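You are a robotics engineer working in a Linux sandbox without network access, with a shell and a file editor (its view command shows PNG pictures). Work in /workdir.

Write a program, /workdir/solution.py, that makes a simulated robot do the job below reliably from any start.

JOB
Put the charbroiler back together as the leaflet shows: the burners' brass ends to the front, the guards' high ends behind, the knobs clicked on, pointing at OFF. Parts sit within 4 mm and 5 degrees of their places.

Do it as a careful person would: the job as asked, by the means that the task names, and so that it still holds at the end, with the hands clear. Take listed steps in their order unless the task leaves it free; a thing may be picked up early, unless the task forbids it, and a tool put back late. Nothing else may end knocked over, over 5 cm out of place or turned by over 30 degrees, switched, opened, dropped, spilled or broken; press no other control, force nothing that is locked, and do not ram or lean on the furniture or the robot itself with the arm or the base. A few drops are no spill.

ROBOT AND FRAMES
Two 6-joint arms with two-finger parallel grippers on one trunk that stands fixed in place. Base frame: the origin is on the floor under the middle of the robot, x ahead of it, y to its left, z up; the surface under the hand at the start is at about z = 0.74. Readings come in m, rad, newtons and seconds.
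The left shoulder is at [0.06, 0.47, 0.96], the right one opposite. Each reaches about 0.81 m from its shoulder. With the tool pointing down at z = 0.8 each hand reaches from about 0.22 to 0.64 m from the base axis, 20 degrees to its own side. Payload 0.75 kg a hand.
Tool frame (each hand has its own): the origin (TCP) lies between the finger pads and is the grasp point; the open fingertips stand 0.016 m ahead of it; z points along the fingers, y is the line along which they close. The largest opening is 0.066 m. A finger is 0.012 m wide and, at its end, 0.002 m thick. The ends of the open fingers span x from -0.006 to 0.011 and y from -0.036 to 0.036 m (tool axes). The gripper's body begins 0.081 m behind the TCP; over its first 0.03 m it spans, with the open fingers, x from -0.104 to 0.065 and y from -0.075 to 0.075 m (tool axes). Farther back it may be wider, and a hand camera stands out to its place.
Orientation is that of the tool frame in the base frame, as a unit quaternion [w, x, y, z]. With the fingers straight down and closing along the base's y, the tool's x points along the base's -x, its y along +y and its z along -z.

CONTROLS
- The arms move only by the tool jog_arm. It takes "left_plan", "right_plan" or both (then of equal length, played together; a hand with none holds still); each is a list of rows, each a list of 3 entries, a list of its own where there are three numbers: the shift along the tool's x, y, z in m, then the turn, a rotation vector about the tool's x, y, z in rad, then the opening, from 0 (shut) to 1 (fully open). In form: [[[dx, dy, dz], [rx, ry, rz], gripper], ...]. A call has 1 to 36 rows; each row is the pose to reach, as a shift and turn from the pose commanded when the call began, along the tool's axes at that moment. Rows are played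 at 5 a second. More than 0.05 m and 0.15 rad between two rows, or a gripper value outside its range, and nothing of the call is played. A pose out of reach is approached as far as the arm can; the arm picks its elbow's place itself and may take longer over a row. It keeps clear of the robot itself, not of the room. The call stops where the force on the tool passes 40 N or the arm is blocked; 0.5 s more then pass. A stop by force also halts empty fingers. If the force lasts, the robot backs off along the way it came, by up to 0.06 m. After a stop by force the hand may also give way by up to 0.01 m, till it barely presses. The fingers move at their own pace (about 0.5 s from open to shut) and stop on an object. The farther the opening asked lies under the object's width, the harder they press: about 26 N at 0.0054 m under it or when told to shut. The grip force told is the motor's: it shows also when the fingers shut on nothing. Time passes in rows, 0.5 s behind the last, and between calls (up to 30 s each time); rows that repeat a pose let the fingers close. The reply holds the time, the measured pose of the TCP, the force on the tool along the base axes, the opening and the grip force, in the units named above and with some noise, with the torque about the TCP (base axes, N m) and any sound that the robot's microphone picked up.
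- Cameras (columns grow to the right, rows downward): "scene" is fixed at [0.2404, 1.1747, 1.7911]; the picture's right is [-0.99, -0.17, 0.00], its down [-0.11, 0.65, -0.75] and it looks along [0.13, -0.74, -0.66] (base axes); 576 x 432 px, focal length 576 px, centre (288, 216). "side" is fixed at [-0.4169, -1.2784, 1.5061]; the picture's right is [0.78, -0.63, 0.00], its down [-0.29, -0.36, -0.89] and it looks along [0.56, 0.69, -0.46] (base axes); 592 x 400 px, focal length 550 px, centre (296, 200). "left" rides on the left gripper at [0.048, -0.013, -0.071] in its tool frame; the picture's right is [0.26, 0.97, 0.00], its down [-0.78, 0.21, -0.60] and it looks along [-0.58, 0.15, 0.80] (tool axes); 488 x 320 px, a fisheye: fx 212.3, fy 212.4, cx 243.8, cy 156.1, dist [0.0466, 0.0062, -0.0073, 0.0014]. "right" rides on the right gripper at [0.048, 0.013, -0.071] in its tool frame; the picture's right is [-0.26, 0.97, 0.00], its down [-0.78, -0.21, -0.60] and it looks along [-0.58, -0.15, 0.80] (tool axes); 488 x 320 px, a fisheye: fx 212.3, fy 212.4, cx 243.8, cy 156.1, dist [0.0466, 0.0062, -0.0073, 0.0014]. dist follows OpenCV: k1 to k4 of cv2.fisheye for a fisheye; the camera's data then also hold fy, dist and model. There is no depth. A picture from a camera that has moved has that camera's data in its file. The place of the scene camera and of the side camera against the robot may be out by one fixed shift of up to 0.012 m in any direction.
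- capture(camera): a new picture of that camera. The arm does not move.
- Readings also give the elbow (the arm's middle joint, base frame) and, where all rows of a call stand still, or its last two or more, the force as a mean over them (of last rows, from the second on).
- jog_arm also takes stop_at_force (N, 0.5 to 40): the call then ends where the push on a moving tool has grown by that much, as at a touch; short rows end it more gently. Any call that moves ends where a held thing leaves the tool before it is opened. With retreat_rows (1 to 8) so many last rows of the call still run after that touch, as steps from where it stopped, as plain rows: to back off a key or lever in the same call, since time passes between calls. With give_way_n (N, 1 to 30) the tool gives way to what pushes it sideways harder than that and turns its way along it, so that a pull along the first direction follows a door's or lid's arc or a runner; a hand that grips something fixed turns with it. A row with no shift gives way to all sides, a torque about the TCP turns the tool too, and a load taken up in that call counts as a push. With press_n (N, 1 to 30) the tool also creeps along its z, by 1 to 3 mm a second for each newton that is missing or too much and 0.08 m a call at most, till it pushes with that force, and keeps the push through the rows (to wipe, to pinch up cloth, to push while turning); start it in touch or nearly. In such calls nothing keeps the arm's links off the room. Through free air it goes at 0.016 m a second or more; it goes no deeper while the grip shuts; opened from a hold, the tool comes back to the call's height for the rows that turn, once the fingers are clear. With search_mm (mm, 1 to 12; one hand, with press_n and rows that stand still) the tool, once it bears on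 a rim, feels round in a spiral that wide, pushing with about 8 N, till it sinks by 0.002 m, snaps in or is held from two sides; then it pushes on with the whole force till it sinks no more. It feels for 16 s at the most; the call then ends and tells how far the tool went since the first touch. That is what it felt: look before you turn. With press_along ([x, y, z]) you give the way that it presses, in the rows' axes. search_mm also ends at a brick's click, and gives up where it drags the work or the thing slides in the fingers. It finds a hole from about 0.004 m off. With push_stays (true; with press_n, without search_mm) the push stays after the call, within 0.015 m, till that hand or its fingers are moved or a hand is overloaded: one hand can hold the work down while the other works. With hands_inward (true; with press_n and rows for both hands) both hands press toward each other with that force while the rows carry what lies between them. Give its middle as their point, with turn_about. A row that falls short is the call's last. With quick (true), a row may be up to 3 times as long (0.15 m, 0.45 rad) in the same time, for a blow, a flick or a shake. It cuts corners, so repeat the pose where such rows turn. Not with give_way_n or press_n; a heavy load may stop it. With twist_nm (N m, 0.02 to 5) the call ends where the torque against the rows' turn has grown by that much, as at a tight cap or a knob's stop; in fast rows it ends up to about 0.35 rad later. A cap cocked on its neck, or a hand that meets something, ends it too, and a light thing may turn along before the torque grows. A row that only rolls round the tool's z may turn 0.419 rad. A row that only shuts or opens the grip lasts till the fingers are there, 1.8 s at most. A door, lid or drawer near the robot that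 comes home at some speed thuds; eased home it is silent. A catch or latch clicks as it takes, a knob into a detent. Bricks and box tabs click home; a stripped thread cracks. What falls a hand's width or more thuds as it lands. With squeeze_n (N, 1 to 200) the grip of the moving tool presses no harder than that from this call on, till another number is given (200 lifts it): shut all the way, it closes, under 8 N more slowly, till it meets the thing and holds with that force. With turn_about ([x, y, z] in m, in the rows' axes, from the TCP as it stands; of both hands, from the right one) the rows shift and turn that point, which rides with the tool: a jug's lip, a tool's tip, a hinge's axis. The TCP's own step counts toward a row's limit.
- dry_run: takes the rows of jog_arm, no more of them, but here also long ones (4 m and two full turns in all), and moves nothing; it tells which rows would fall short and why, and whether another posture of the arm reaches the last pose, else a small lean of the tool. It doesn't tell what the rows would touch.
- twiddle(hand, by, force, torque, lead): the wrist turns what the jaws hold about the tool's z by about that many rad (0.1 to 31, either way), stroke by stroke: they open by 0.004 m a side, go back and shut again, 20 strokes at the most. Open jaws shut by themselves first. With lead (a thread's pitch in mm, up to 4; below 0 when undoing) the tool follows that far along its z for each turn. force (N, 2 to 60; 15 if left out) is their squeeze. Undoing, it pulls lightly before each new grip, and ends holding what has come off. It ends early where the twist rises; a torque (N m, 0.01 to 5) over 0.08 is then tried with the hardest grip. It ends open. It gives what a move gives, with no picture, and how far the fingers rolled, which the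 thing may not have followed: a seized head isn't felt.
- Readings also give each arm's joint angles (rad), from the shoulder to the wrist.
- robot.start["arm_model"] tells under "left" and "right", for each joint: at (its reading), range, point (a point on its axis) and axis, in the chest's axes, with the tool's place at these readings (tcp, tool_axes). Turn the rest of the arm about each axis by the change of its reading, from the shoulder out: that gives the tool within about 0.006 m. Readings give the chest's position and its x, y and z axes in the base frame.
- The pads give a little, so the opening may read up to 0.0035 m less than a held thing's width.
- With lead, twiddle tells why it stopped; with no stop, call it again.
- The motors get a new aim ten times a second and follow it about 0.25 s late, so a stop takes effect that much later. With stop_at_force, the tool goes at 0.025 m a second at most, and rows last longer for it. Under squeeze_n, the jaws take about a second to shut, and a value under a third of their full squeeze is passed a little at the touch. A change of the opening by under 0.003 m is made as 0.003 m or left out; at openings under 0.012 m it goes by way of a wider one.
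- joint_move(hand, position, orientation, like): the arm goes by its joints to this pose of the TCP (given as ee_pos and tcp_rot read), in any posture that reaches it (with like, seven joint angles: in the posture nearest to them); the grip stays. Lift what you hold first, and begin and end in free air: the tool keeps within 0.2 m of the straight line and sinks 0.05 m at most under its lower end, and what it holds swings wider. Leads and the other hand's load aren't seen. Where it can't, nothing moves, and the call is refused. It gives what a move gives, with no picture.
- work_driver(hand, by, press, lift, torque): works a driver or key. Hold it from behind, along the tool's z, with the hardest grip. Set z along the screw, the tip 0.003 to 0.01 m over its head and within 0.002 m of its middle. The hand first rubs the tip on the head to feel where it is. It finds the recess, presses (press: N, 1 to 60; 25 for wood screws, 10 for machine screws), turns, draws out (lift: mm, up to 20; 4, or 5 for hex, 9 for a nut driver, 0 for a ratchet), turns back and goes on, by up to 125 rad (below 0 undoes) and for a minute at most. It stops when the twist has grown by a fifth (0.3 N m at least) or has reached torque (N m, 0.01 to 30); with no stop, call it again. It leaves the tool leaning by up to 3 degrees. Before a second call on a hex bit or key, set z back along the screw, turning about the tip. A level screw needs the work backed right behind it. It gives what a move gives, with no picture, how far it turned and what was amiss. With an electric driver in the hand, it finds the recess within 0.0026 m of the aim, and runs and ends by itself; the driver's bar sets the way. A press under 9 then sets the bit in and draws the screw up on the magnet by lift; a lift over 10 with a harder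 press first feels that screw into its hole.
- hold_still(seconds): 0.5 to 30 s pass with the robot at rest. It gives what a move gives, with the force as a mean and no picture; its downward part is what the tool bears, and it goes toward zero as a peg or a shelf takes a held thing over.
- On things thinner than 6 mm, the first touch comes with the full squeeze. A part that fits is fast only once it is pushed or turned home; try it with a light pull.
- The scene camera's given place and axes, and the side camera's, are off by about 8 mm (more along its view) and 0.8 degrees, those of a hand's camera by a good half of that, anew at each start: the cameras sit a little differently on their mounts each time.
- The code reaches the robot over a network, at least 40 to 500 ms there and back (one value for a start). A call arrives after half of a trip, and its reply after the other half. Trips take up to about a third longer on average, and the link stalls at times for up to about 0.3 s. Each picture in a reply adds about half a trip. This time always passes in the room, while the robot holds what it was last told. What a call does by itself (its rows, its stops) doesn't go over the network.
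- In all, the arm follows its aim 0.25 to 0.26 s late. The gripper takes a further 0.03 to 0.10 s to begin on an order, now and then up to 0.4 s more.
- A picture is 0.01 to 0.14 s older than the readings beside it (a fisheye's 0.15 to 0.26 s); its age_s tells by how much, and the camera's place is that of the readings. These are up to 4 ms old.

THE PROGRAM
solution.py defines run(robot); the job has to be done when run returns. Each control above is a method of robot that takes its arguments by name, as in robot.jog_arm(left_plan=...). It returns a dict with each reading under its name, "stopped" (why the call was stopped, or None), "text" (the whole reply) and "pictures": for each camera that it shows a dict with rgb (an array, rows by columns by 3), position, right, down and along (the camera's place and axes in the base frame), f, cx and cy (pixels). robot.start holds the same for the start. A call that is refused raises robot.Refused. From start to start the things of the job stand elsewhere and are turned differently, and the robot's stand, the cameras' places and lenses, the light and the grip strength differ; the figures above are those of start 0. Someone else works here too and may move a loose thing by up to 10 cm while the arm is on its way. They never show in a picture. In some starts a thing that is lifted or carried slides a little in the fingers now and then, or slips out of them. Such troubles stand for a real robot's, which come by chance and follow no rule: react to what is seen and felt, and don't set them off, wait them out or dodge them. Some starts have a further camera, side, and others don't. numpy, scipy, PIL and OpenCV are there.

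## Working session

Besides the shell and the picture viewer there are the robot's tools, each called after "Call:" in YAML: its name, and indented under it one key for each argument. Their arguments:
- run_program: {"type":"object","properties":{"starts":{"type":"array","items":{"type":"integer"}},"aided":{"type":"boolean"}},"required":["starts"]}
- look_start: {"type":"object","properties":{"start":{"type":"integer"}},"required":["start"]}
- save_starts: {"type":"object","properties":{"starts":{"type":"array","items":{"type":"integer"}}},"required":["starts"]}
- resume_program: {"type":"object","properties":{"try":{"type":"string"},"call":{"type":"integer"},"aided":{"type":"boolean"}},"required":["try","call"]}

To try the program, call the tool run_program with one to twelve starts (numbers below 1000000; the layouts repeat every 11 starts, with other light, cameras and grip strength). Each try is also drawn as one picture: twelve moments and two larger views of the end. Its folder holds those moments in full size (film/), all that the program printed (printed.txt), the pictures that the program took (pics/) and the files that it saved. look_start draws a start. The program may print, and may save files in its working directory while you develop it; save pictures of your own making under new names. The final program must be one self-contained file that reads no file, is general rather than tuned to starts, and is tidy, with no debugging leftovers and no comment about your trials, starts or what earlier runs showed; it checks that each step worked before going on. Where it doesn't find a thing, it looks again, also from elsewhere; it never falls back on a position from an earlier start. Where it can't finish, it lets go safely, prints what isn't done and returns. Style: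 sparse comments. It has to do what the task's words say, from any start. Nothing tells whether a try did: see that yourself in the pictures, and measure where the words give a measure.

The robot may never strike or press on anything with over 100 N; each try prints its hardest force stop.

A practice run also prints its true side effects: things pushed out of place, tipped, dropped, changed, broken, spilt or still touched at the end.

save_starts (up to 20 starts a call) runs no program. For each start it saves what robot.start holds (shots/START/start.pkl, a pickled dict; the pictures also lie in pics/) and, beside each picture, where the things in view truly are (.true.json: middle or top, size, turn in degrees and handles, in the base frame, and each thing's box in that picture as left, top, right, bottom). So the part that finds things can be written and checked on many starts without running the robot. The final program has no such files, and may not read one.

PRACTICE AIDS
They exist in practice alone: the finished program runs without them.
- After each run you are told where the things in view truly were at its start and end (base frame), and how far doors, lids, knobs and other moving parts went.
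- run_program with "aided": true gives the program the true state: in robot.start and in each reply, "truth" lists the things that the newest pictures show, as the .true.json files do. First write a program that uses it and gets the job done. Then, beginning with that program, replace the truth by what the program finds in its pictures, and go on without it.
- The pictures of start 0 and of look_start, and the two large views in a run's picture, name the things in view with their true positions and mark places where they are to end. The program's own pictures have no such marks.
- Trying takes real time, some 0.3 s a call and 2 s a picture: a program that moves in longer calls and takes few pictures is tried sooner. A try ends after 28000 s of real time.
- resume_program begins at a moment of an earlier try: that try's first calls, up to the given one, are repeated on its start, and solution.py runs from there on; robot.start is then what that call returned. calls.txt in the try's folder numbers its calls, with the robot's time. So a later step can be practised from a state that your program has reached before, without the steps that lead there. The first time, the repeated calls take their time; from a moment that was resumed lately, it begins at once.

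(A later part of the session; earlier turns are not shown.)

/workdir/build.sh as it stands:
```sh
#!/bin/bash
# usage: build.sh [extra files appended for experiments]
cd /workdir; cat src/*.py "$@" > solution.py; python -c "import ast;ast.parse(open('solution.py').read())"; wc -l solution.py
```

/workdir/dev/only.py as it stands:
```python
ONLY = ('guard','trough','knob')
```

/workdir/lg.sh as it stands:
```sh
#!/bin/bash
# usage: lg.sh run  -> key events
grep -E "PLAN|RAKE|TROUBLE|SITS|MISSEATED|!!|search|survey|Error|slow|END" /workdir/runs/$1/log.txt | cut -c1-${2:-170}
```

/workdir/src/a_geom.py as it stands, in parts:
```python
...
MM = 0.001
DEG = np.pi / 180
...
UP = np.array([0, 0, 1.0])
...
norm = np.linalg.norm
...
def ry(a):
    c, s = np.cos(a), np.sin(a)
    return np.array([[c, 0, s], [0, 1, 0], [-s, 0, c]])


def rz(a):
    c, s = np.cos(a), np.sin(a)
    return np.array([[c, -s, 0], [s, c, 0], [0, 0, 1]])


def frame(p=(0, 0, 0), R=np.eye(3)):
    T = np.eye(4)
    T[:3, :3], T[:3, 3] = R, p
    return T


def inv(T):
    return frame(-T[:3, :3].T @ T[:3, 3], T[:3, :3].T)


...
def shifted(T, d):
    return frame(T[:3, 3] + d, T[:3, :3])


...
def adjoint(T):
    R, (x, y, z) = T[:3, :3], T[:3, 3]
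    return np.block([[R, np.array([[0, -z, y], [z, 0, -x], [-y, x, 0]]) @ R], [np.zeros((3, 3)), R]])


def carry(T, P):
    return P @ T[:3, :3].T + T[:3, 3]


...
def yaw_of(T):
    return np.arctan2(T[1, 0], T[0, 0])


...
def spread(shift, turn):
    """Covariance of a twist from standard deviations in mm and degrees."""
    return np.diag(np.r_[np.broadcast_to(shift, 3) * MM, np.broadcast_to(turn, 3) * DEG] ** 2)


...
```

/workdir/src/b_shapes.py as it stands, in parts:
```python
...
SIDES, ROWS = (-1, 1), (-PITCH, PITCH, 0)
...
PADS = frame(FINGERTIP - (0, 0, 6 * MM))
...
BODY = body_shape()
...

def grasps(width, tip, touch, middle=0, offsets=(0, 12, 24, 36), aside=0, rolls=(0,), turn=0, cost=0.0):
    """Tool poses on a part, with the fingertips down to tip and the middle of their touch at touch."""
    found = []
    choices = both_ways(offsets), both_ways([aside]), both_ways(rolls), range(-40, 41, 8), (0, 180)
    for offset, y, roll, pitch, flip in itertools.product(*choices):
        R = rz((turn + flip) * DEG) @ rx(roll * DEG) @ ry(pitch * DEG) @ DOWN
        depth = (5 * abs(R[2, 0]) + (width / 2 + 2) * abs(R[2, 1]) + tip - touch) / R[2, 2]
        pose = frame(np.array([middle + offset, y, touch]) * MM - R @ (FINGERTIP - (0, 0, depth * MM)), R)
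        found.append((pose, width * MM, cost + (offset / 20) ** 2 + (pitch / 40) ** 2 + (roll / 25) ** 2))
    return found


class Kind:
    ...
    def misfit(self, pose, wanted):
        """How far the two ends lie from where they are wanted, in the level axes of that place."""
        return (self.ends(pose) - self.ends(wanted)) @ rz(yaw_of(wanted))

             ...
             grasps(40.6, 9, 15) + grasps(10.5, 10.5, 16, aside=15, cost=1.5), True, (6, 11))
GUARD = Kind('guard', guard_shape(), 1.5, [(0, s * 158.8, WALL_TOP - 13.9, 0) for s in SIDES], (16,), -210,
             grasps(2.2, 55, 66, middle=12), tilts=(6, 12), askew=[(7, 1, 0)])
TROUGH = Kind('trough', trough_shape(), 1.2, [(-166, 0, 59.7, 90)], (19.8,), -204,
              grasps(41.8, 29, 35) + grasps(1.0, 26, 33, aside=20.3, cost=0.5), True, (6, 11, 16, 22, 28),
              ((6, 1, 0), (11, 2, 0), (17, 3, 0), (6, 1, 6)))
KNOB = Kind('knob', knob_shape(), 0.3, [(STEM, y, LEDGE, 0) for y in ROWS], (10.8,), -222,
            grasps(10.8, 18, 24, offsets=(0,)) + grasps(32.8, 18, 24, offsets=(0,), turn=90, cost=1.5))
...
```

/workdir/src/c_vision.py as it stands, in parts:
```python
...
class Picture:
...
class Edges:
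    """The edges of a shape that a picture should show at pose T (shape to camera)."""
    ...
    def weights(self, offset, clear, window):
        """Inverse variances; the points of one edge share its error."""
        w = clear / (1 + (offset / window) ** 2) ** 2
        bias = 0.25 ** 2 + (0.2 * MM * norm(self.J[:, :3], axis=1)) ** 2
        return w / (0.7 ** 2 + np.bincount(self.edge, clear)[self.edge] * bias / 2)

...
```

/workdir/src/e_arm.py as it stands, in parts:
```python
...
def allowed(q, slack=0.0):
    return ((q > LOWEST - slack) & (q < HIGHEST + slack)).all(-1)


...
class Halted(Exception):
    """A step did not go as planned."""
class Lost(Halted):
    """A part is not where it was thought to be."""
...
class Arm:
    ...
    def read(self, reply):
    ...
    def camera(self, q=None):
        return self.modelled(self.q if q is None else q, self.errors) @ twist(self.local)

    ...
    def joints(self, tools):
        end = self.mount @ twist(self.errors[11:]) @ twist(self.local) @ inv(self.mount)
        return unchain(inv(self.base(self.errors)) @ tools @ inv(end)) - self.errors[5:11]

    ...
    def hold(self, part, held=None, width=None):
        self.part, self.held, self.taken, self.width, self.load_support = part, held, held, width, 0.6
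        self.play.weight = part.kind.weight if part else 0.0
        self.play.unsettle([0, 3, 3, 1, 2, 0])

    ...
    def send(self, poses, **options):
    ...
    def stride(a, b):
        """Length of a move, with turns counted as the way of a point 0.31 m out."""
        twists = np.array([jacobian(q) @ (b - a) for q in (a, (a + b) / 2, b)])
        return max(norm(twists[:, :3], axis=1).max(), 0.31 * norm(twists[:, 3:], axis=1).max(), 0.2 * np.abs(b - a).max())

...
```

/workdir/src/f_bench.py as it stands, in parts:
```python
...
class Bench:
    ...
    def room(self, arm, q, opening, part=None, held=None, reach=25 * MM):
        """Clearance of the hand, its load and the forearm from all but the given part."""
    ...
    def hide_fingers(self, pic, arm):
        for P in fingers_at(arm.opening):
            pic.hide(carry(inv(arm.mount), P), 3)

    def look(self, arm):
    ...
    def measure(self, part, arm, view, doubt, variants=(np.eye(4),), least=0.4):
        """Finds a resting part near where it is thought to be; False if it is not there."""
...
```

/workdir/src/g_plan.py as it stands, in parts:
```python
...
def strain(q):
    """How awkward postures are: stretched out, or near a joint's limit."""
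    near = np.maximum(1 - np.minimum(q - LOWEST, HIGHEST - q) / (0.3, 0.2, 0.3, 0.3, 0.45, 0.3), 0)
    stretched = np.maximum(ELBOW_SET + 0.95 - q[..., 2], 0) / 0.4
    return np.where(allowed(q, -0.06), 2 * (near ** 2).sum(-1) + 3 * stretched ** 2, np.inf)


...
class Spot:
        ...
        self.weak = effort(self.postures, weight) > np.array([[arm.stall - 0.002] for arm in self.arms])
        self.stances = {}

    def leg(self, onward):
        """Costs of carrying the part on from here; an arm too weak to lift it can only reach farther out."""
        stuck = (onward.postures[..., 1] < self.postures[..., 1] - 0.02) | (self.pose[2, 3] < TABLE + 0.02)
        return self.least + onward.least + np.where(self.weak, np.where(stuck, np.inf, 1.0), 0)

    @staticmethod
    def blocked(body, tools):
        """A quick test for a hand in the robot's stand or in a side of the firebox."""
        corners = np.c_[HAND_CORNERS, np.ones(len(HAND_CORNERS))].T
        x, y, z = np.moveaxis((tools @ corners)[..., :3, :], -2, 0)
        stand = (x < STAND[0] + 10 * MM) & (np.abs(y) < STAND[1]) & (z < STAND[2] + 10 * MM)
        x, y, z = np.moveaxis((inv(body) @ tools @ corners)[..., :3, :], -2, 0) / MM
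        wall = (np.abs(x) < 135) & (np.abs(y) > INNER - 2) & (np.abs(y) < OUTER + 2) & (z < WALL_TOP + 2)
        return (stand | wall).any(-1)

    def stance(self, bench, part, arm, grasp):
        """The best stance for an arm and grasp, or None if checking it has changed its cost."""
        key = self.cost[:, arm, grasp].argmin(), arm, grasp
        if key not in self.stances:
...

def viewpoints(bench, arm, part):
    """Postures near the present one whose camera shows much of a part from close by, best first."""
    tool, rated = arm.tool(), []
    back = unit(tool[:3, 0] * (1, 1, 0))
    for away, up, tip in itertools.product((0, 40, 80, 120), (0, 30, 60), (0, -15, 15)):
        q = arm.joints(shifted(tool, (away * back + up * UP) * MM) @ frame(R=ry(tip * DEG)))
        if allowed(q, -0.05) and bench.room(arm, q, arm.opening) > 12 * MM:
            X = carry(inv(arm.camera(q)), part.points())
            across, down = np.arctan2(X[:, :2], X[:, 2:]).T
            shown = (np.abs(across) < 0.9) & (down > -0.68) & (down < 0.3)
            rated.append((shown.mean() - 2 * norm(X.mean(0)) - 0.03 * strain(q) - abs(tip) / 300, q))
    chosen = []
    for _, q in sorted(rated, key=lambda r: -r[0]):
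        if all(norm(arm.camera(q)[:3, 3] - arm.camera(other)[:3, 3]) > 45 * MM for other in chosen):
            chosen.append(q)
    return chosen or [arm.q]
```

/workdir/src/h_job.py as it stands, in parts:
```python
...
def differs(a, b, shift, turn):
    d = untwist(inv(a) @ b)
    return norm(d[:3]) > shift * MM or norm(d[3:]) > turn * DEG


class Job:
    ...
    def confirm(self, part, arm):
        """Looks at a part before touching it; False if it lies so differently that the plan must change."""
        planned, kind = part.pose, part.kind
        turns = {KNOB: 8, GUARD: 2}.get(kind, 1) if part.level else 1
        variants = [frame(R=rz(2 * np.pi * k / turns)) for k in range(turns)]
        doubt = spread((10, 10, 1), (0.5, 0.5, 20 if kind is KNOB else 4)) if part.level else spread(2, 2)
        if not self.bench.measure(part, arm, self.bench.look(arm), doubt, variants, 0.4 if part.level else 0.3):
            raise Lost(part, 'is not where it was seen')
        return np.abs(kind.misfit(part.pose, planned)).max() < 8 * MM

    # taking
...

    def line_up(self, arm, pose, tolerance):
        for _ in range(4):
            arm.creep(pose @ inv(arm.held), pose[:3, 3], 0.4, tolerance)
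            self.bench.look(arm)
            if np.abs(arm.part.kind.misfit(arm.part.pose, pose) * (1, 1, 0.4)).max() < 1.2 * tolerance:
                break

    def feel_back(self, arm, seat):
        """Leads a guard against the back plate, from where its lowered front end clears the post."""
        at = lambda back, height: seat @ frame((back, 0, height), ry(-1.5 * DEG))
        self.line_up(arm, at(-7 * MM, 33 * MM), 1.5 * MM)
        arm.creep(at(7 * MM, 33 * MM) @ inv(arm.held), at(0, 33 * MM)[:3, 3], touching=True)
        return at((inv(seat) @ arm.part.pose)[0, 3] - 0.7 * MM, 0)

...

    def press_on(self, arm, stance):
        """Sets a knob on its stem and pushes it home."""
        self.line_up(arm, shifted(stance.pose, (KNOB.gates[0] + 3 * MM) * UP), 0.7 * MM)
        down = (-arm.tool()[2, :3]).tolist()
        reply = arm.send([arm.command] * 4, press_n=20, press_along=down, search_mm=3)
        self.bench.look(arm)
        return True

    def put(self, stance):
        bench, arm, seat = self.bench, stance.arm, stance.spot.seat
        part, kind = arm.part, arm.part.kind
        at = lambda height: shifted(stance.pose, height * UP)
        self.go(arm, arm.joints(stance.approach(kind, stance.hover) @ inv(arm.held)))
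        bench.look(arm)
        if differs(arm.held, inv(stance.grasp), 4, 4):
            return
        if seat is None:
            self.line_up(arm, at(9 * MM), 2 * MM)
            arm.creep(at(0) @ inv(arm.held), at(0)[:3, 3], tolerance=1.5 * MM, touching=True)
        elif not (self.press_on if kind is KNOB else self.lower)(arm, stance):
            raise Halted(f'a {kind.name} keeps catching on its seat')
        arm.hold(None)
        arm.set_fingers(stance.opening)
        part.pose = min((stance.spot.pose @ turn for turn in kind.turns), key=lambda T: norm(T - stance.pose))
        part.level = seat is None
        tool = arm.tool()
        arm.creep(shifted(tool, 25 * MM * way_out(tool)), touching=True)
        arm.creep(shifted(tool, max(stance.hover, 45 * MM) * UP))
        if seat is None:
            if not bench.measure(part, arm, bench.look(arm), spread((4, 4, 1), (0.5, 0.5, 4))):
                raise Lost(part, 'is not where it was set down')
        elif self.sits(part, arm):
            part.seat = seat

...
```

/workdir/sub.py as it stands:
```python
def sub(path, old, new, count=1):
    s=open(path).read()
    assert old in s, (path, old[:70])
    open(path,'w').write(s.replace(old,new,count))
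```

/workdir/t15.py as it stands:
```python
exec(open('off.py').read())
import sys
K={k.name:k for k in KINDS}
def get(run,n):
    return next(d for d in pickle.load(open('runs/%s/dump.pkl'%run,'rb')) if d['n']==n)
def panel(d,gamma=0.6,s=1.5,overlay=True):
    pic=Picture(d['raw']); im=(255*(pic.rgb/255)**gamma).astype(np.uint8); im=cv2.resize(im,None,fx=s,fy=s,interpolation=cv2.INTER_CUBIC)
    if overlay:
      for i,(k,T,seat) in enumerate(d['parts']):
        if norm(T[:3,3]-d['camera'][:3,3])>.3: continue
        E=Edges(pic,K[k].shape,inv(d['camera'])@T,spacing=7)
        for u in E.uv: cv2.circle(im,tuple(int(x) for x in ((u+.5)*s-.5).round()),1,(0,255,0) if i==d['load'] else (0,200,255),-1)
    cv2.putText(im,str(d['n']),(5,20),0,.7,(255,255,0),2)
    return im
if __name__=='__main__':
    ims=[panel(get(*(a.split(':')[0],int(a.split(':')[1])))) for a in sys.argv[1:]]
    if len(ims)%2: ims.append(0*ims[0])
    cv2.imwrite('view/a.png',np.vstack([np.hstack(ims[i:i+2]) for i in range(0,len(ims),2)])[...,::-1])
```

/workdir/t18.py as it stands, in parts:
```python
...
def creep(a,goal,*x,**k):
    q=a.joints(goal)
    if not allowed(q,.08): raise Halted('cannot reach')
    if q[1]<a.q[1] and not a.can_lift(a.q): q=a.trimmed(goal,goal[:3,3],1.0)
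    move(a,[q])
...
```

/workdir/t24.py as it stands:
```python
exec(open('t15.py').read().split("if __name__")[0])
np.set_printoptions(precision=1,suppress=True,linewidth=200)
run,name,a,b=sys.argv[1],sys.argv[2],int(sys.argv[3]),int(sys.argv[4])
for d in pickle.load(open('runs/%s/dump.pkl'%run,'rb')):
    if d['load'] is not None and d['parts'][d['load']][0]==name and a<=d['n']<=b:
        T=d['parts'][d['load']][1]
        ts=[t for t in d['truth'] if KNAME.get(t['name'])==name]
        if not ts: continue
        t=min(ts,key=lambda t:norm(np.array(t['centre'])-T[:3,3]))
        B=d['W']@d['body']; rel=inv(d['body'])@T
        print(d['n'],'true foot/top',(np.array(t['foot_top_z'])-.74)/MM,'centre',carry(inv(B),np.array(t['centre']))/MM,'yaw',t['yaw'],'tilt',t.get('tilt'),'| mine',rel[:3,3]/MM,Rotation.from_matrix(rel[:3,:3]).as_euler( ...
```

```bash
cd /workdir && python3 - <<'EOF'
from sub import sub
sub('src/b_shapes.py', "for s in SIDES], (16,), -210,", "for s in SIDES], (13.9,), -210,")
sub('src/b_shapes.py', '''def grasps(width, tip, touch, middle=0, offsets=(0, 12, 24, 36), aside=0, rolls=(0,), turn=0, cost=0.0):
    """Tool poses on a part, with the fingertips down to tip and the middle of their touch at touch."""
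''', '''def grasps(width, tip, touch, middle=0, offsets=(0, 12, 24, 36), lever=20, aside=0, rolls=(0,), turn=0, cost=0.0):
    """Tool poses on a part, with the fingertips down to tip and the middle of their touch at touch."""
''')
sub('src/b_shapes.py', '''cost + (offset / 20) ** 2 + (pitch / 40) ** 2 + (roll / 25) ** 2))
    return found
''', '''cost + (offset / lever) ** 2 + (pitch / 40) ** 2 + (roll / 25) ** 2))
    return found


def trough_grasps():
    """A trough shows where it lies along the fingers only if an end is under the camera."""
    options = dict(offsets=(0, 28, 54, 64), lever=70)
    ends = np.array([(-98, 0, 36), (98, 0, 36)]) * MM
    return [(pose, width, cost + 4 * (carry(inv(pose), ends)[:, 0].max() > 50 * MM)) for pose, width, cost in
            grasps(41.8, 29, 35, **options) + grasps(1.0, 26, 33, aside=20.3, cost=0.5, **options)]
''')
sub('src/b_shapes.py', '''              grasps(41.8, 29, 35) + grasps(1.0, 26, 33, aside=20.3, cost=0.5), True, (6, 11, 16, 22, 28),
              ((6, 1, 0), (11, 2, 0), (17, 3, 0), (6, 1, 6)))''', '''              trough_grasps(), True, (6, 11, 16, 22, 28), ((6, 1, 0), (11, 2, 0), (17, 3, 0), (6, 1, 6)))''')
s=open('src/h_job.py').read()
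a=s.index('    def feel_back'); b=s.index('    def press_on')
s=s[:a]+'''    def square_up(self, arm, seat):
        """Leads a guard, its front a little low, against the back plate, which sets it level and shows where it lies."""
        at = lambda back: seat @ frame((back * MM, 0, 35 * MM), ry(-2 * DEG))
        self.line_up(arm, at(-7), 1.5 * MM)
        for pose in map(at, (8, 13, 18)):
            self.lead(arm, pose)
            if (inv(pose) @ arm.part.pose)[0, 3] < -3 * MM:
                break
        lying, pads = inv(seat) @ arm.part.pose, frame((inv(seat) @ arm.tool() @ PADS)[:3, 3])
        lying = pads @ frame(R=ry(np.arcsin(lying[2, 0]))) @ inv(pads) @ lying
        lying[0, 3] = 1.5 * MM
        arm.hold(arm.part, inv(arm.tool()) @ seat @ lying, arm.width)

    def lower(self, arm, stance):
        """Lowers the load through each guide of its seat; where it catches, it is lifted and aimed a little aside."""
        part, kind = arm.part, arm.part.kind
        raised = carry(stance.pose, kind.shape.corners)[:, 2].min() - stance.spot.pose[2, 3]
        bias, held, probe = np.zeros(3), arm.held, (10 if kind in (GUARD, TROUGH) else 7) * MM
        at = lambda height: shifted(stance.pose, stance.pose[:3, :3] @ bias + height * UP)
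        for gate in kind.gates - raised:
            if gate < MM:
                self.line_up(arm, at(0), 0.8 * MM)
                return True
            for aside in (1.5, -1.5, 0, None):
                self.line_up(arm, at(gate + 4 * MM), 0.8 * MM)
                inside = at(gate - probe if gate > probe + 2 * MM else 0)
                self.lead(arm, inside)
                self.bench.look(arm)
                heights = kind.misfit(part.pose, inside)[:, 2]
                if heights.max() < probe / 2:
                    break
                if aside is None or differs(arm.held, held, 8, 10):
                    return False
                bias[1] = aside * MM
                if gate == kind.gates[0] - raised:
                    bias[0] += np.clip(0.3 * (heights[0] - heights[1]), -probe / 5, probe / 5)
        self.lead(arm, at(0))
        return True

'''+s[b:]
open('src/h_job.py','w').write(s)
sub('src/h_job.py', '''    def line_up(self, arm, pose, tolerance):
''', '''    @staticmethod
    def lead(arm, pose, **options):
        arm.creep(pose @ inv(arm.held), pose[:3, 3], touching=True, **options)

    def line_up(self, arm, pose, tolerance):
''')
sub('src/h_job.py', '''            arm.creep(at(0) @ inv(arm.held), at(0)[:3, 3], tolerance=1.5 * MM, touching=True)
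        elif not''', '''            self.lead(arm, at(0), tolerance=1.5 * MM)
        elif kind is GUARD:
            self.square_up(arm, stance.pose)
        if seat is not None and not''')
sub('src/h_job.py', '''        turns = {KNOB: 8, GUARD: 2}.get(kind, 1) if part.level else 1
        variants = [frame(R=rz(2 * np.pi * k / turns)) for k in range(turns)]
        doubt = spread((10, 10, 1), (0.5, 0.5, 20 if kind is KNOB else 4)) if part.level else spread(2, 2)
        if not self.bench.measure(part, arm, self.bench.look(arm), doubt, variants, 0.4 if part.level else 0.3):
            raise Lost(part, 'is not where it was seen')
        return np.abs(kind.misfit(part.pose, planned)).max() < 8 * MM
''', '''        variants = [frame(R=rz(a * DEG)) for a in range(0, 360, 45 if kind is KNOB and part.level else 360)]
        along = 1.5 if kind is GUARD else 10
        doubt = spread((along, 10, 1), (0.5, 0.5, 20 if kind is KNOB else 4)) if part.level else spread(1.5, 1)
        found = self.bench.measure(part, arm, self.bench.look(arm), doubt, variants, 0.4 if part.level else 0.3)
        moved = np.abs(kind.misfit(part.pose, planned)).max() > 8 * MM
        if not found or moved and kind is GUARD:
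            raise Lost(part, 'is not where it was seen')
        return not moved
''')
s=open('src/g_plan.py').read()
a=s.index('def viewpoints')
s=s[:a]+'''def viewpoints(bench, arm, part):
    """Postures near the present one, first those from which the camera would place a part's ends best."""
    tool, shape, rated = arm.tool(), part.kind.shape, []
    pic = Picture(bench.robot.start['pictures'][arm.hand])
    bench.hide_fingers(pic, arm)
    axes = rz(yaw_of(tool))
    ends = np.vstack([adjoint(frame(-end))[:3] for end in part.kind.ends(np.eye(4))])
    for away, aside, up, tip in itertools.product((0, 60, 120), (0, -70, 70), (0, 50), (0, -15, 15)):
        q = arm.joints(shifted(tool, axes @ (away, aside, up) * MM) @ frame(R=ry(tip * DEG)))
        if allowed(q, -0.05) and bench.room(arm, q, arm.opening) > 12 * MM:
            into = inv(arm.camera(q))
            edges = Edges(pic, shape, into @ part.pose, [(BODY, into @ bench.body)], spacing=8)
            if len(edges) > 15:
                info = edges.J.T @ (edges.J * edges.weights(0, np.full(len(edges), 0.3), 1)[:, None])
                doubt = np.trace(ends @ np.linalg.inv(info + np.linalg.inv(spread(5, 3))) @ ends.T) ** 0.5
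                rated.append((doubt / MM + 0.1 * strain(q) + arm.stride(arm.q, q), q))
    chosen = []
    for _, q in sorted(rated, key=lambda r: r[0]):
        if all(norm(arm.camera(q)[:3, 3] - arm.camera(other)[:3, 3]) > 55 * MM for other in chosen):
            chosen.append(q)
    return chosen or [arm.q]
'''
open('src/g_plan.py','w').write(s)
EOF
cat t18.py | head -60
```

```text
# kinematic dry run of the whole job: python3 t18.py 2 3 ...
exec(open('t3.py').read().split("if __name__")[0])
V=os.environ.get('V')
def move(a,path,pace=FAST,touching=False):
    a.q=np.array(path[-1]); a.command=chain(a.q)[0]
    if a.part: a.part.pose=a.tool()@a.held
Arm.move=move; Arm.anchor=lambda a:None; Arm.send=lambda a,*x,**k:{'text':'click','stopped':None}
PEND=[0]
def sf(a,w): a.opening=w if w or not PEND[0] else PEND[0]-1*MM; a.grip=w/.066
Arm.set_fingers=sf
def creep(a,goal,*x,**k):
    q=a.joints(goal)
    if not allowed(q,.08): raise Halted('cannot reach')
    if q[1]<a.q[1] and not a.can_lift(a.q): q=a.trimmed(goal,goal[:3,3],1.0)
    move(a,[q])
Arm.creep=creep
Bench.look=lambda b,a:None; Bench.measure=lambda *a,**k:True
ot=Job.take
def take(j,part,s):
    PEND[0]=s.width; ot(j,part,s); PEND[0]=0
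Job.take=take
Job.press_on=lambda j,a,s:(creep(a,s.pose@inv(a.held)),True)[1]
ST=dict()
oroute=find_route
FAILS=[]
def find_route(b,a,goal,*x,**k):
    t=time.time()
    try: r=oroute(b,a,goal,*x,**k)
    except Halted:
        print('  NO ROUTE',a.hand,a.part and a.part.kind.name,a.tool()[:3,3],a.tool(goal)[:3,3],'%.1fs'%(time.time()-t)); r=[goal]
    ST['route'].append(time.time()-t); return r
op=Plan.__init__
def pi(P,b,part,*a,**k):
    t=time.time(); op(P,b,part,*a,**k); ST['plan'].append(time.time()-t)
    if not any(x.part for x in b.arms):
        ST['txt'].append('%s%.0f%s'%(part.kind.name[:2],P.cost,'R' if len(P.steps)>2 else ''))
        if V: print(part.kind.name,'%.2f %.2f'%tuple(part.pose[:2,3]),'cost %.1f %.1fs'%(P.cost,time.time()-t),P.steps[-1].spot.seat if P.steps else None,' | '.join(desc(s) for s in P.steps[:1]+P.steps[-1:]),len(P.steps))
Plan.__init__=pi
ork=Job.rake
def rk(j,part,r): ST['txt'].append('<%.0f%s%s>'%(norm(r.shift)/MM,'L' if r.lengthwise else '','' if r.opening else 's')); ork(j,part,r)
Job.rake=rk
for n in map(int,sys.argv[1:]):
    J=Job.__new__(Job); J.bench=B=load(n); ST.update(route=[],plan=[],txt=[])
    for a in B.arms: move(a,[posture(a,*PARK)]); a.opening=.066
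    for kind in KINDS:
        if kind.name not in os.environ.get('K',kind.name) or not J.install(kind):
            if kind.name in os.environ.get('K',kind.name): ST['txt'].append('FAIL')
            for a in B.arms: a.hold(None); move(a,[posture(a,*PARK)])
            for p in J.loose(kind): p.seat=J.free_seats(kind)[0]; p.pose=B.body@kind.seats[p.seat]
    print(n,' '.join(ST['txt']),'| route %d %.0fs max %.1f plan %.0fs max %.1f'%(len(ST['route']),sum(ST['route']),max(ST['route']),sum(ST['plan']),max(ST['plan'])),flush=True)
```

```bash
cd /workdir && python3 - <<'EOF'
from sub import sub
sub('src/h_job.py', '''        elif kind is GUARD:
            self.square_up(arm, stance.pose)
        if seat is not None and not (self.press_on if kind is KNOB else self.lower)(arm, stance):
            raise Halted(f'a {kind.name} keeps catching on its seat')
''', '''        elif kind is KNOB:
            self.press_on(arm, stance.pose)
        else:
            if kind is GUARD:
                self.square_up(arm, stance.pose)
            self.lower(arm, stance)
''')
sub('src/h_job.py', '''                self.line_up(arm, at(0), 0.8 * MM)
                return True
''', '''                return self.line_up(arm, at(0), 0.8 * MM)
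''')
sub('src/h_job.py', '''                    return False
                bias[1]''', '''                    raise Halted(f'a {kind.name} keeps catching on its seat')
                bias[1]''')
sub('src/h_job.py', '''        self.lead(arm, at(0))
        return True
''', '''        self.lead(arm, at(0))
''')
s=open('src/h_job.py').read()
a=s.index('    def press_on'); b=s.index('    def put')
s=s[:a]+'''    def press_on(self, arm, seat):
        """Sets a knob on its stem and pushes until it snaps home."""
        for force, search in ((20, 3), (26, 5), (30, 7)):
            if arm.part.pose[2, 3] > seat[2, 3] + 5 * MM or force == 30:
                self.line_up(arm, shifted(seat, (KNOB.gates[0] + 3 * MM) * UP), 0.7 * MM)
            reply = arm.send([arm.command] * 4, press_n=force, press_along=(-arm.tool()[2, :3]).tolist(), search_mm=search)
            self.bench.look(arm)
            if 'snap' in reply['text'].partition('heard')[2]:
                return
        raise Halted('a knob does not snap onto its stem')

'''+s[b:]
open('src/h_job.py','w').write(s)
EOF
sed -i 's/Job.press_on=lambda j,a,s:(creep(a,s.pose@inv(a.held)),True)\[1\]/Job.press_on=lambda j,a,s:creep(a,s@inv(a.held))\nJob.square_up=lambda *a:None\nviewpoints=lambda b,a,p:[a.q]/' t18.py
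OMP_NUM_THREADS=1 V=1 K="trough" python3 t18.py 2 3 4 5 6 7 8 9 10 11 12 2>&1 | cut -c1-150
```

```text
trough 0.63 -0.65 cost 1.2 0.2s 0 r b0.90 p-8 r0 o54 t0 y0 z0 op7.0 h50 | r b1.20 p-8 r0 o54 t0 y0 z0 op7.0 h46 2
2 tr1 | route 3 1s max 0.5 plan 0s max 0.2
trough 0.67 -0.59 cost 1.3 0.2s 0 r b1.01 p-16 r0 o53 t0 y0 z0 op7.0 h50 | r b1.49 p-16 r0 o53 t0 y0 z0 op7.0 h46 2
3 tr1 | route 3 1s max 0.5 plan 0s max 0.2
trough 0.44 -0.66 cost 1.1 0.3s 0 r b1.78 p0 r0 o-54 t0 y0 z0 op7.0 h50 | r b1.27 p0 r0 o-54 t0 y0 z0 op7.0 h46 2
4 tr1 | route 3 1s max 1.0 plan 0s max 0.3
trough 0.69 -0.55 cost 3.6 0.2s 0 r b0.80 p0 r0 o-54 t-22 y-11 z2 op7.0 h50 | r b0.99 p0 r0 o-54 t0 y0 z0 op7.0 h46 2
5 tr4 | route 3 1s max 0.6 plan 0s max 0.2
trough 0.61 -0.60 cost 1.1 0.2s 0 r b1.15 p0 r0 o54 t0 y0 z0 op7.0 h50 | r b1.25 p0 r0 o54 t0 y0 z0 op7.0 h46 2
6 tr1 | route 3 0s max 0.3 plan 0s max 0.2
trough 0.59 -0.71 cost 1.1 0.2s 0 r b0.92 p0 r0 o54 t0 y0 z0 op7.0 h50 | r b1.09 p0 r0 o54 t0 y0 z0 op7.0 h46 2
7 tr1 | route 3 1s max 0.6 plan 0s max 0.2
trough 0.66 -0.49 cost 1.1 0.2s 0 r b1.14 p-8 r0 o54 t0 y0 z0 op7.0 h50 | r b0.98 p-8 r0 o54 t0 y0 z0 op7.0 h46 2
8 tr1 | route 3 0s max 0.4 plan 0s max 0.2
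trough 0.68 -0.58 cost 1.3 0.2s 0 r b0.95 p-8 r0 o-54 t-6 y-3 z0 op7.0 h50 | r b1.15 p-8 r0 o-54 t0 y0 z0 op7.0 h46 2
9 tr1 | route 3 1s max 0.6 plan 0s max 0.2
trough 0.53 -0.66 cost 1.1 0.3s 0 r b1.44 p0 r0 o-54 t0 y0 z0 op7.0 h50 | r b1.24 p0 r0 o-54 t0 y0 z0 op7.0 h46 2
10 tr1 | route 3 1s max 1.0 plan 0s max 0.3
trough 0.55 -0.77 cost 1.1 0.2s 0 r b1.13 p0 r0 o54 t0 y0 z0 op7.0 h50 | r b1.61 p0 r0 o54 t0 y0 z0 op7.0 h46 2
11 tr1 | route 3 1s max 0.7 plan 0s max 0.2
trough 0.62 -0.68 cost 1.3 0.2s 0 r b0.92 p-16 r0 o-53 t0 y0 z0 op7.0 h50 | r b1.64 p-16 r0 o-53 t0 y0 z0 op7.0 h46 2
12 tr1 | route 3 1s max 0.6 plan 0s max 0.2
```

```bash
cd /workdir && ./build.sh dev/dbg.py dev/only.py
```

```text
2011 solution.py
```

Call:
run_program:
  starts: [13,14,17,20]
  aided: true

```text
start 13: the program ran to its end; ended at 803 s after 372 calls; force stops 0; side effects: none; picture: runs/022_start13/film.png
truly, at the start (base frame, m): tube burner middle [0.272, 0.256, 0.752], turned 3.0 degrees; flame radiant middle [0.53, 0.305, 0.753], turned 0.0 degrees; tube burner middle [0.367, 0.326, 0.752], turned 20.0 degrees; flame radiant middle [0.615, 0.333, 0.753], turned 5.0 degrees; tube burner middle [0.46, 0.319, 0.752], turned 3.0 degrees; flame radiant middle [0.692, 0.31, 0.753], turned 0.0 degrees; cast iron grate middle [0.331, -0.361, 0.752], turned 2.0 degrees; cast iron grate middle [0.431, -0.348, 0.752], turned -5.0 degrees; cast iron grate middle [0.529, -0.345, 0.752], turned 1.0 degrees; cast iron grate middle [0.628, -0.352, 0.752], turned -5.0 degrees; cast iron grate middle [0.762, -0.427, 0.752], turned 26.0 degrees; splash guard middle [0.467, 0.497, 0.781], turned -85.0 degrees; splash guard middle [0.473, 0.629, 0.781], turned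 111.0 degrees; grease trough middle [0.663, -0.637, 0.76], turned -1.0 degrees; gas knob middle [0.323, -0.551, 0.755], turned -104.0 degrees; gas knob middle [0.457, -0.526, 0.755], turned -109.0 degrees
truly, at the end (base frame, m): tube burner middle [0.272, 0.256, 0.752], turned 3.0 degrees; flame radiant middle [0.53, 0.305, 0.753], turned 0.0 degrees; tube burner middle [0.367, 0.326, 0.752], turned 20.0 degrees; flame radiant middle [0.615, 0.333, 0.753], turned 5.0 degrees; tube burner middle [0.46, 0.319, 0.752], turned 3.0 degrees; flame radiant middle [0.692, 0.31, 0.753], turned 0.0 degrees; cast iron grate middle [0.331, -0.361, 0.752], turned 2.0 degrees; cast iron grate middle [0.431, -0.348, 0.752], turned -5.0 degrees; cast iron grate middle [0.529, -0.345, 0.752], turned 1.0 degrees; cast iron grate middle [0.628, -0.352, 0.752], turned -5.0 degrees; cast iron grate middle [0.762, -0.427, 0.752], turned 26.0 degrees; splash guard middle [0.569, -0.179, 0.927], turned -90.0 degrees; splash guard middle [0.571, 0.139, 0.927], turned -90.0 degrees; grease trough middle [0.404, -0.019, 0.82], turned 90.0 degrees; gas knob middle [0.338, -0.12, 0.836], turned -90.0 degrees; gas knob middle [0.338, 0.08, 0.836], turned -91.0 degrees
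a guard keeps catching on its seat
seated 000213 calls 372 sim 803 cpu 100

start 14: the program ran to its end; ended at 584 s after 323 calls; force stops 6, the hardest at 59 N; side effects: sw trough is still touched; picture: runs/022_start14/film.png
truly, at the start (base frame, m): tube burner middle [0.25, 0.279, 0.752], turned 4.0 degrees; flame radiant middle [0.479, 0.31, 0.753], turned -4.0 degrees; tube burner middle [0.338, 0.29, 0.752], turned 7.0 degrees; flame radiant middle [0.562, 0.313, 0.753], turned 3.0 degrees; tube burner middle [0.4, 0.328, 0.752], turned -5.0 degrees; flame radiant middle [0.7, 0.314, 0.753], turned -170.0 degrees; cast iron grate middle [0.246, -0.357, 0.752], turned 9.0 degrees; cast iron grate middle [0.382, -0.367, 0.752], turned 5.0 degrees; cast iron grate middle [0.475, -0.338, 0.752], turned 1.0 degrees; cast iron grate middle [0.586, -0.339, 0.752], turned -2.0 degrees; cast iron grate middle [0.75, -0.237, 0.752], turned -178.0 degrees; splash guard middle [0.456, 0.466, 0.781], turned -92.0 degrees; splash guard middle [0.403, 0.566, 0.781], turned -107.0 degrees; grease trough middle [0.67, -0.588, 0.76], turned -28.0 degrees; gas knob middle [0.287, -0.523, 0.755], turned 56.0 degrees; gas knob middle [0.362, -0.54, 0.755], turned -63.0 degrees
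truly, at the end (base frame, m): tube burner middle [0.25, 0.279, 0.752], turned 4.0 degrees; flame radiant middle [0.479, 0.31, 0.753], turned -4.0 degrees; tube burner middle [0.338, 0.29, 0.752], turned 7.0 degrees; flame radiant middle [0.562, 0.313, 0.753], turned 3.0 degrees; tube burner middle [0.4, 0.328, 0.752], turned -5.0 degrees; flame radiant middle [0.7, 0.314, 0.753], turned -170.0 degrees; cast iron grate middle [0.246, -0.357, 0.752], turned 9.0 degrees; cast iron grate middle [0.382, -0.367, 0.752], turned 5.0 degrees; cast iron grate middle [0.475, -0.338, 0.752], turned 1.0 degrees; cast iron grate middle [0.586, -0.339, 0.752], turned -2.0 degrees; cast iron grate middle [0.75, -0.237, 0.752], turned -178.0 degrees; splash guard middle [0.519, 0.14, 0.927], turned -90.0 degrees; splash guard middle [0.52, -0.187, 0.928], turned -90.0 degrees; grease trough middle [0.312, -0.538, 1.058], turned -3.0 degrees; gas knob middle [0.287, -0.523, 0.755], turned 56.0 degrees; gas knob middle [0.362, -0.54, 0.755], turned -63.0 degrees
a guard keeps catching on its seat
a guard keeps catching on its seat
the right arm was stopped: stopped in row 6 (right hand): the force on the tool passed its limit at 41 N (the readings are from after the stop); the commanded pose is now the measured one
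a trough keeps catching on its seat
the right arm was stopped: stopped in row 3 (right hand): the force on the tool passed its limit at 40 N (the readings are from after the stop); the commanded pose is now the measured one
the right arm was stopped: stopped in row 8 (right hand): the force on the tool passed its limit at 45 N (the readings are from after the stop); the commanded pose is now the measured one
the right arm was stopped: stopped in row 3 (right hand): the force on the tool passed its limit at 50 N (the readings are from after the stop); the commanded pose is now the measured one
the right arm was stopped: stopped in row 7 (right hand): the force on the tool passed its limit at 52 N (the readings are from after the stop); the commanded pose is now the measured one
the right arm was stopped: stopped in row 7 (right hand): the force on the tool passed its limit at 59 N (the readings are from after the stop); the commanded pose is now the measured one
not done: trough
seated 000200 calls 323 sim 584 cpu 90

start 17: the program ran to its end; ended at 834 s after 434 calls; force stops 0; side effects: none; picture: runs/022_start17/film.png
truly, at the start (base frame, m): tube burner middle [0.263, 0.283, 0.752], turned 171.0 degrees; flame radiant middle [0.473, 0.283, 0.753], turned -1.0 degrees; tube burner middle [0.343, 0.322, 0.752], turned -2.0 degrees; flame radiant middle [0.548, 0.3, 0.753], turned -2.0 degrees; tube burner middle [0.405, 0.297, 0.752], turned 6.0 degrees; flame radiant middle [0.652, 0.382, 0.753], turned 12.0 degrees; cast iron grate middle [0.236, -0.345, 0.752], turned -1.0 degrees; cast iron grate middle [0.36, -0.356, 0.752], turned 8.0 degrees; cast iron grate middle [0.472, -0.344, 0.752], turned -7.0 degrees; cast iron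 grate middle [0.699, -0.322, 0.752], turned 93.0 degrees; cast iron grate middle [0.697, -0.423, 0.752], turned 97.0 degrees; splash guard middle [0.418, 0.48, 0.781], turned -93.0 degrees; splash guard middle [0.426, 0.543, 0.781], turned -89.0 degrees; grease trough middle [0.609, -0.603, 0.76], turned -15.0 degrees; gas knob middle [0.244, -0.509, 0.755], turned -144.0 degrees; gas knob middle [0.38, -0.572, 0.755], turned 119.0 degrees
truly, at the end (base frame, m): tube burner middle [0.263, 0.283, 0.752], turned 171.0 degrees; flame radiant middle [0.473, 0.283, 0.753], turned -1.0 degrees; tube burner middle [0.343, 0.322, 0.752], turned -2.0 degrees; flame radiant middle [0.548, 0.3, 0.753], turned -2.0 degrees; tube burner middle [0.405, 0.297, 0.752], turned 6.0 degrees; flame radiant middle [0.652, 0.382, 0.753], turned 12.0 degrees; cast iron grate middle [0.236, -0.345, 0.752], turned -1.0 degrees; cast iron grate middle [0.36, -0.356, 0.752], turned 8.0 degrees; cast iron grate middle [0.472, -0.344, 0.752], turned -7.0 degrees; cast iron grate middle [0.699, -0.322, 0.752], turned 93.0 degrees; cast iron grate middle [0.697, -0.423, 0.752], turned 97.0 degrees; splash guard middle [0.519, 0.139, 0.927], turned -90.0 degrees; splash guard middle [0.52, -0.179, 0.927], turned -90.0 degrees; grease trough middle [0.355, -0.02, 0.82], turned 90.0 degrees; gas knob middle [0.288, 0.08, 0.836], turned -90.0 degrees; gas knob middle [0.288, -0.12, 0.836], turned -90.0 degrees
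a guard keeps catching on its seat
seated 000213 calls 434 sim 834 cpu 108

start 20: the program ran to its end; ended at 957 s after 460 calls; force stops 2, the hardest at 40 N; side effects: none; picture: runs/022_start20/film.png
truly, at the start (base frame, m): tube burner middle [0.259, 0.4, 0.752], turned 13.0 degrees; flame radiant middle [0.48, 0.339, 0.753], turned -1.0 degrees; tube burner middle [0.335, 0.333, 0.752], turned 2.0 degrees; flame radiant middle [0.556, 0.37, 0.753], turned -3.0 degrees; tube burner middle [0.4, 0.347, 0.752], turned -2.0 degrees; flame radiant middle [0.671, 0.358, 0.753], turned -3.0 degrees; cast iron grate middle [0.274, -0.329, 0.752], turned 1.0 degrees; cast iron grate middle [0.365, -0.306, 0.752], turned -5.0 degrees; cast iron grate middle [0.466, -0.286, 0.752], turned 4.0 degrees; cast iron grate middle [0.56, -0.31, 0.752], turned 0.0 degrees; cast iron grate middle [0.752, -0.357, 0.752], turned -88.0 degrees; splash guard middle [0.471, 0.527, 0.781], turned -91.0 degrees; splash guard middle [0.556, 0.594, 0.781], turned -81.0 degrees; grease trough middle [0.671, -0.553, 0.76], turned -131.0 degrees; gas knob middle [0.293, -0.532, 0.755], turned -43.0 degrees; gas knob middle [0.361, -0.515, 0.755], turned -108.0 degrees
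truly, at the end (base frame, m): tube burner middle [0.259, 0.4, 0.752], turned 13.0 degrees; flame radiant middle [0.48, 0.339, 0.753], turned -1.0 degrees; tube burner middle [0.335, 0.333, 0.752], turned 2.0 degrees; flame radiant middle [0.556, 0.37, 0.753], turned -3.0 degrees; tube burner middle [0.4, 0.347, 0.752], turned -2.0 degrees; flame radiant middle [0.671, 0.358, 0.753], turned -3.0 degrees; cast iron grate middle [0.274, -0.329, 0.752], turned 1.0 degrees; cast iron grate middle [0.365, -0.306, 0.752], turned -5.0 degrees; cast iron grate middle [0.466, -0.286, 0.752], turned 4.0 degrees; cast iron grate middle [0.56, -0.31, 0.752], turned 0.0 degrees; cast iron grate middle [0.752, -0.357, 0.752], turned -88.0 degrees; splash guard middle [0.521, 0.189, 0.927], turned -90.0 degrees; splash guard middle [0.521, -0.128, 0.927], turned -90.0 degrees; grease trough middle [0.311, 0.032, 0.846], turned 88.0 degrees; gas knob middle [0.293, -0.532, 0.755], turned -43.0 degrees; gas knob middle [0.361, -0.515, 0.755], turned -108.0 degrees
a trough keeps catching on its seat
the right arm was stopped: stopped in row 6 (right hand): the force on the tool passed its limit at 40 N (the readings are from after the stop); the commanded pose is now the measured one
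the right arm was stopped: stopped in row 5 (right hand): the force on the tool passed its limit at 40 N (the readings are from after the stop); the commanded pose is now the measured one
the right arm cannot reach
a trough is not where it was seen
a trough is missing
a trough is missing
not done: trough
seated 000200 calls 460 sim 957 cpu 111
```

```bash
cd /workdir && ./lg.sh 022_start13 110 | grep -v knob; python3 t24.py 022_start13 guard 0 400 | awk '$4+0<200 || 1' | cut -c1-140 | sed -E 's/ +/ /g' | awk '{ if ($0 ~ /centre \[ ?-?[0-9]?[0-9]\./) print }'
```

```text
  48 search 17 found; missing {} 
  48 survey {} body [573.3 -21.9] -0.14 cpu 51
  48 PLAN guard [478. 628. 740.] cost 0.9 0.1s seat 1 l p32 r0 o15 w2 t0 z0 op7.0 h50 | l p32 r0 o15 w2 t0 z0 
  59 PLAN guard [478. 627. 789.] cost 0.2 0.1s seat 1 l p32 r0 o15 w2 t0 z0 op7.0 h40
 111 TROUBLE a guard keeps catching on its seat
 112 PLAN guard [571. 137. 937.] cost 0.0 0.1s seat 1 l p34 r1 o15 w2 t0 z0 op7.0 h40
 140 MISSEATED guard [-1.7 -0.6  6.9  0.6  2.9 -0.5] true-mine [-0.9 -0.1  1.3] yaw 0.4
 140 PLAN guard [572. 136. 891.] cost 1.0 0.1s seat 1 l p40 r0 o16 w2 t0 z0 op7.0 h98 | l p40 r0 o16 w2 t0 z0 
 153 PLAN guard [572. 137. 988.] cost 0.0 0.1s seat 1 l p40 r0 o16 w2 t0 z0 op7.0 h40
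 194 SITS guard [ 0.9 -0.3  0.   0.   0.  -0.3] true-mine [0.6 0.1 2.1] yaw 0.3
 194 PLAN guard [473. 495. 740.] cost 3.3 0.3s seat 0 l p16 r0 o10 w2 t0 z0 op7.0 h50 | l p16 r0 o10 w2 t0 z0 
 205 PLAN guard [474. 494. 791.] cost 3.1 0.2s seat 0 l p16 r0 o10 w2 t0 z0 op7.0 h50 | r p-32 r0 o15 w2 t0 z0
 217 PLAN guard [363. -21. 820.] cost 0.6 0.1s seat 0 r p-32 r0 o15 w2 t0 z0 op7.0 h50 | r p-32 r0 o15 w2 t0 z
 230 PLAN guard [361. -19. 871.] cost 0.0 0.1s seat 0 r p-32 r-0 o15 w2 t0 z0 op7.0 h40
 247 SITS guard [ 0.7 -0.   0.   0.   0.   0.2] true-mine [-1.1 -0.6  2.1] yaw -0.2
 247 PLAN trough [ 665. -640.  740.] cost 1.2 0.2s seat 0 r p-8 r0 o-54 w1 t0 z0 op7.0 h50 | r p-8 r0 o-54 w1 
 261 PLAN trough [ 662. -640.  790.] cost 0.0 0.2s seat 0 r p-7 r-1 o-54 w1 t0 z0 op7.0 h46
 285 SITS trough [-0.3  0.1  0.   0.   0.  -0.9] true-mine [ 0.9 -0.6  0.2] yaw 0.9
 304 !! jog_arm stopped in row 4 (right hand): it sank and bears again, or is held from two sides; the command
 331 !! jog_arm stopped in row 4 (right hand): it sank and bears again, or is held from two sides; the command
 364 !! jog_arm stopped in row 4 (right hand): it sank and bears again, or is held from two sides; the command
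 372 END sim 803 s cpu 100 s
59 true foot/top [ 48. 131.] centre [-97.4 648.6 89. ] yaw 110.0 tilt 0 | mine [-96.5 649. 48.9] [ 0. 0.1 -159.5]
63 true foot/top [177. 263.] centre [-11.5 159.6 220. ] yaw -90.0 tilt 1 | mine [-12.3 161.2 179.6] [0.5 0.4 0. ]
68 true foot/top [174. 265.] centre [ -6.5 157.6 219. ] yaw -90.0 tilt 2 | mine [ -6. 158.6 179.4] [-0.3 -2.2 0.1]
74 true foot/top [160. 243.] centre [ 1.5 157.6 201. ] yaw -90.0 tilt 0 | mine [ 1.1 158.7 161.4] [-0. 0.3 0. ]
77 true foot/top [159. 243.] centre [ 1.5 157.6 201. ] yaw -90.0 tilt 1 | mine [ 0.3 158.2 161.1] [-0.1 0.5 -0.2]
78 true foot/top [159. 243.] centre [ 1.5 157.6 201. ] yaw -90.0 tilt 1 | mine [ 0.4 158.3 161.1] [-0.1 0.5 -0.3]
79 true foot/top [159. 243.] centre [ 1.5 157.6 201. ] yaw -90.0 tilt 1 | mine [ 0.5 158.4 161. ] [-0.1 0.5 -0.3]
81 true foot/top [158. 240.] centre [ 1.5 156.6 199. ] yaw -90.0 tilt 0 | mine [ 2.9 157.9 158.3] [ 0.2 -1. -0.3]
84 true foot/top [159. 245.] centre [ -1.5 158.6 202. ] yaw -90.0 tilt 1 | mine [ -1.6 159.6 161.4] [-0.6 -0.1 -0. ]
86 true foot/top [146. 240.] centre [ -0.5 158.6 193. ] yaw -90.0 tilt 3 | mine [ -0.5 159.6 152.1] [-0.1 0.3 0. ]
90 true foot/top [157. 248.] centre [ -1.5 157.6 203. ] yaw -90.0 tilt 2 | mine [ -0.5 158.2 161.9] [-0.5 -0.3 0.3]
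95 true foot/top [161. 244.] centre [ -1.5 156.6 203. ] yaw -91.0 tilt 1 | mine [ -1.2 156.5 162.1] [-0.4 -0.5 -0.7]
98 true foot/top [163. 245.] centre [ -0.5 156.6 204. ] yaw -90.0 tilt 1 | mine [ -1.2 157.2 163.6] [-0.4 0.1 -0.1]
100 true foot/top [158. 240.] centre [ -0.5 156.6 199. ] yaw -90.0 tilt 0 | mine [ 0.1 156.9 158.4] [-0.1 -0.9 0.3]
105 true foot/top [158. 242.] centre [ -1.5 156.6 200. ] yaw -90.0 tilt 1 | mine [ -0.9 156.8 159.7] [-0.6 -0.8 -0.4]
109 true foot/top [158. 243.] centre [ -2.5 158.6 201. ] yaw -90.0 tilt 1 | mine [ -2.5 159.1 160.2] [-0.1 -0. -0.1]
111 true foot/top [158. 240.] centre [ -0.5 156.6 199. ] yaw -90.0 tilt 0 | mine [ -0.4 158. 158.5] [ 0.3 -0.4 -0.2]
114 true foot/top [178. 263.] centre [-14.5 157.6 220. ] yaw -90.0 tilt 1 | mine [-15.5 158.5 180.3] [-0.2 0.5 -0.1]
117 true foot/top [176. 266.] centre [ -6.5 158.6 221. ] yaw -90.0 tilt 2 | mine [ -5.8 158.6 180.9] [-0.4 -2.1 0. ]
123 true foot/top [155. 240.] centre [ 0.5 158.6 198. ] yaw -90.0 tilt 1 | mine [ -0.8 159.4 157.6] [0.5 0.7 0.1]
126 true foot/top [161. 244.] centre [ 0.5 157.6 202. ] yaw -90.0 tilt 0 | mine [ -0.5 158.5 161.9] [0.2 0.4 0.1]
128 true foot/top [158. 240.] centre [ 0.5 156.6 199. ] yaw -90.0 tilt 0 | mine [ 1.8 158.2 158.3] [ 0.4 -1.3 0.3]
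130 true foot/top [159. 247.] centre [ -2.5 159.6 203. ] yaw -90.0 tilt 1 | mine [ -2. 160.3 162.7] [-0.6 -0.2 -0.2]
132 true foot/top [146. 240.] centre [ -1.5 157.6 193. ] yaw -90.0 tilt 3 | mine [ -0.6 158.5 152.2] [-0.4 0.2 0.1]
153 true foot/top [242. 335.] centre [ -0.5 157.6 289. ] yaw -90.0 tilt 2 | mine [ -2. 158.5 248.2] [ 0.8 3. -0.5]
155 true foot/top [180. 263.] centre [-13.5 157.6 221. ] yaw -90.0 tilt 0 | mine [-13.2 158.2 180.7] [0. 0.3 0.2]
157 true foot/top [172. 264.] centre [ -9.5 157.6 218. ] yaw -90.0 tilt 2 | mine [ -8.2 158.3 177.4] [-0.3 -1.5 0.1]
163 true foot/top [162. 245.] centre [ 1.5 158.6 203. ] yaw -90.0 tilt 1 | mine [ 0.8 159. 162.1] [-0.6 0.1 0.4]
168 true foot/top [160. 243.] centre [ 1.5 157.6 202. ] yaw -90.0 tilt 0 | mine [ 0. 158. 160.9] [-0.1 0.1 -0.2]
173 true foot/top [162. 245.] centre [ 0.5 158.6 203. ] yaw -90.0 tilt 0 | mine [ -0.8 159.9 162.5] [ 0.3 0.2 -0.3]
178 true foot/top [160. 243.] centre [ 1.5 157.6 201. ] yaw -90.0 tilt 0 | mine [ 0.3 158.9 160.4] [-0.1 0.1 0.1]
180 true foot/top [158. 240.] centre [ 1.5 156.6 199. ] yaw -90.0 tilt 0 | mine [ 1.3 157.6 158. ] [ 0.4 -0.1 0.1]
184 true foot/top [161. 245.] centre [ 0.5 158.6 203. ] yaw -90.0 tilt 1 | mine [ 0.2 159.4 161.8] [-0.3 -0.4 0. ]
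186 true foot/top [161. 245.] centre [ 0.5 159.6 203. ] yaw -90.0 tilt 0 | mine [ 0.2 160. 162.3] [-0.3 -0.4 0.2]
188 true foot/top [147. 231.] centre [ 1.5 158.6 189. ] yaw -90.0 tilt 1 | mine [ 0.1 159.6 148.3] [ 0.8 0.3 -0.4]
205 true foot/top [ 50. 135.] centre [-99.4 516.6 92. ] yaw -85.0 tilt 1 | mine [-100.4 516. 51. ] [-0.4 -0.4 4.8]
232 true foot/top [178. 265.] centre [ -14.5 -157.4 221. ] yaw -90.0 tilt 1 | mine [ -14.1 -156.3 182.3] [ 0.1 0.4 -0. ]
236 true foot/top [174. 261.] centre [ -8.5 -159.4 218. ] yaw -90.0 tilt 1 | mine [ -7. -158.7 178.6] [-0.1 -1.9 0.1]
239 true foot/top [158. 243.] centre [ 0.5 -159.4 201. ] yaw -90.0 tilt 1 | mine [ 0. -159. 161.8] [-0.1 0. -0. ]
241 true foot/top [146. 230.] centre [ -0.5 -159.4 188. ] yaw -90.0 tilt 1 | mine [ -0. -158.6 149. ] [ 0.7 -0.1 0.2]
```

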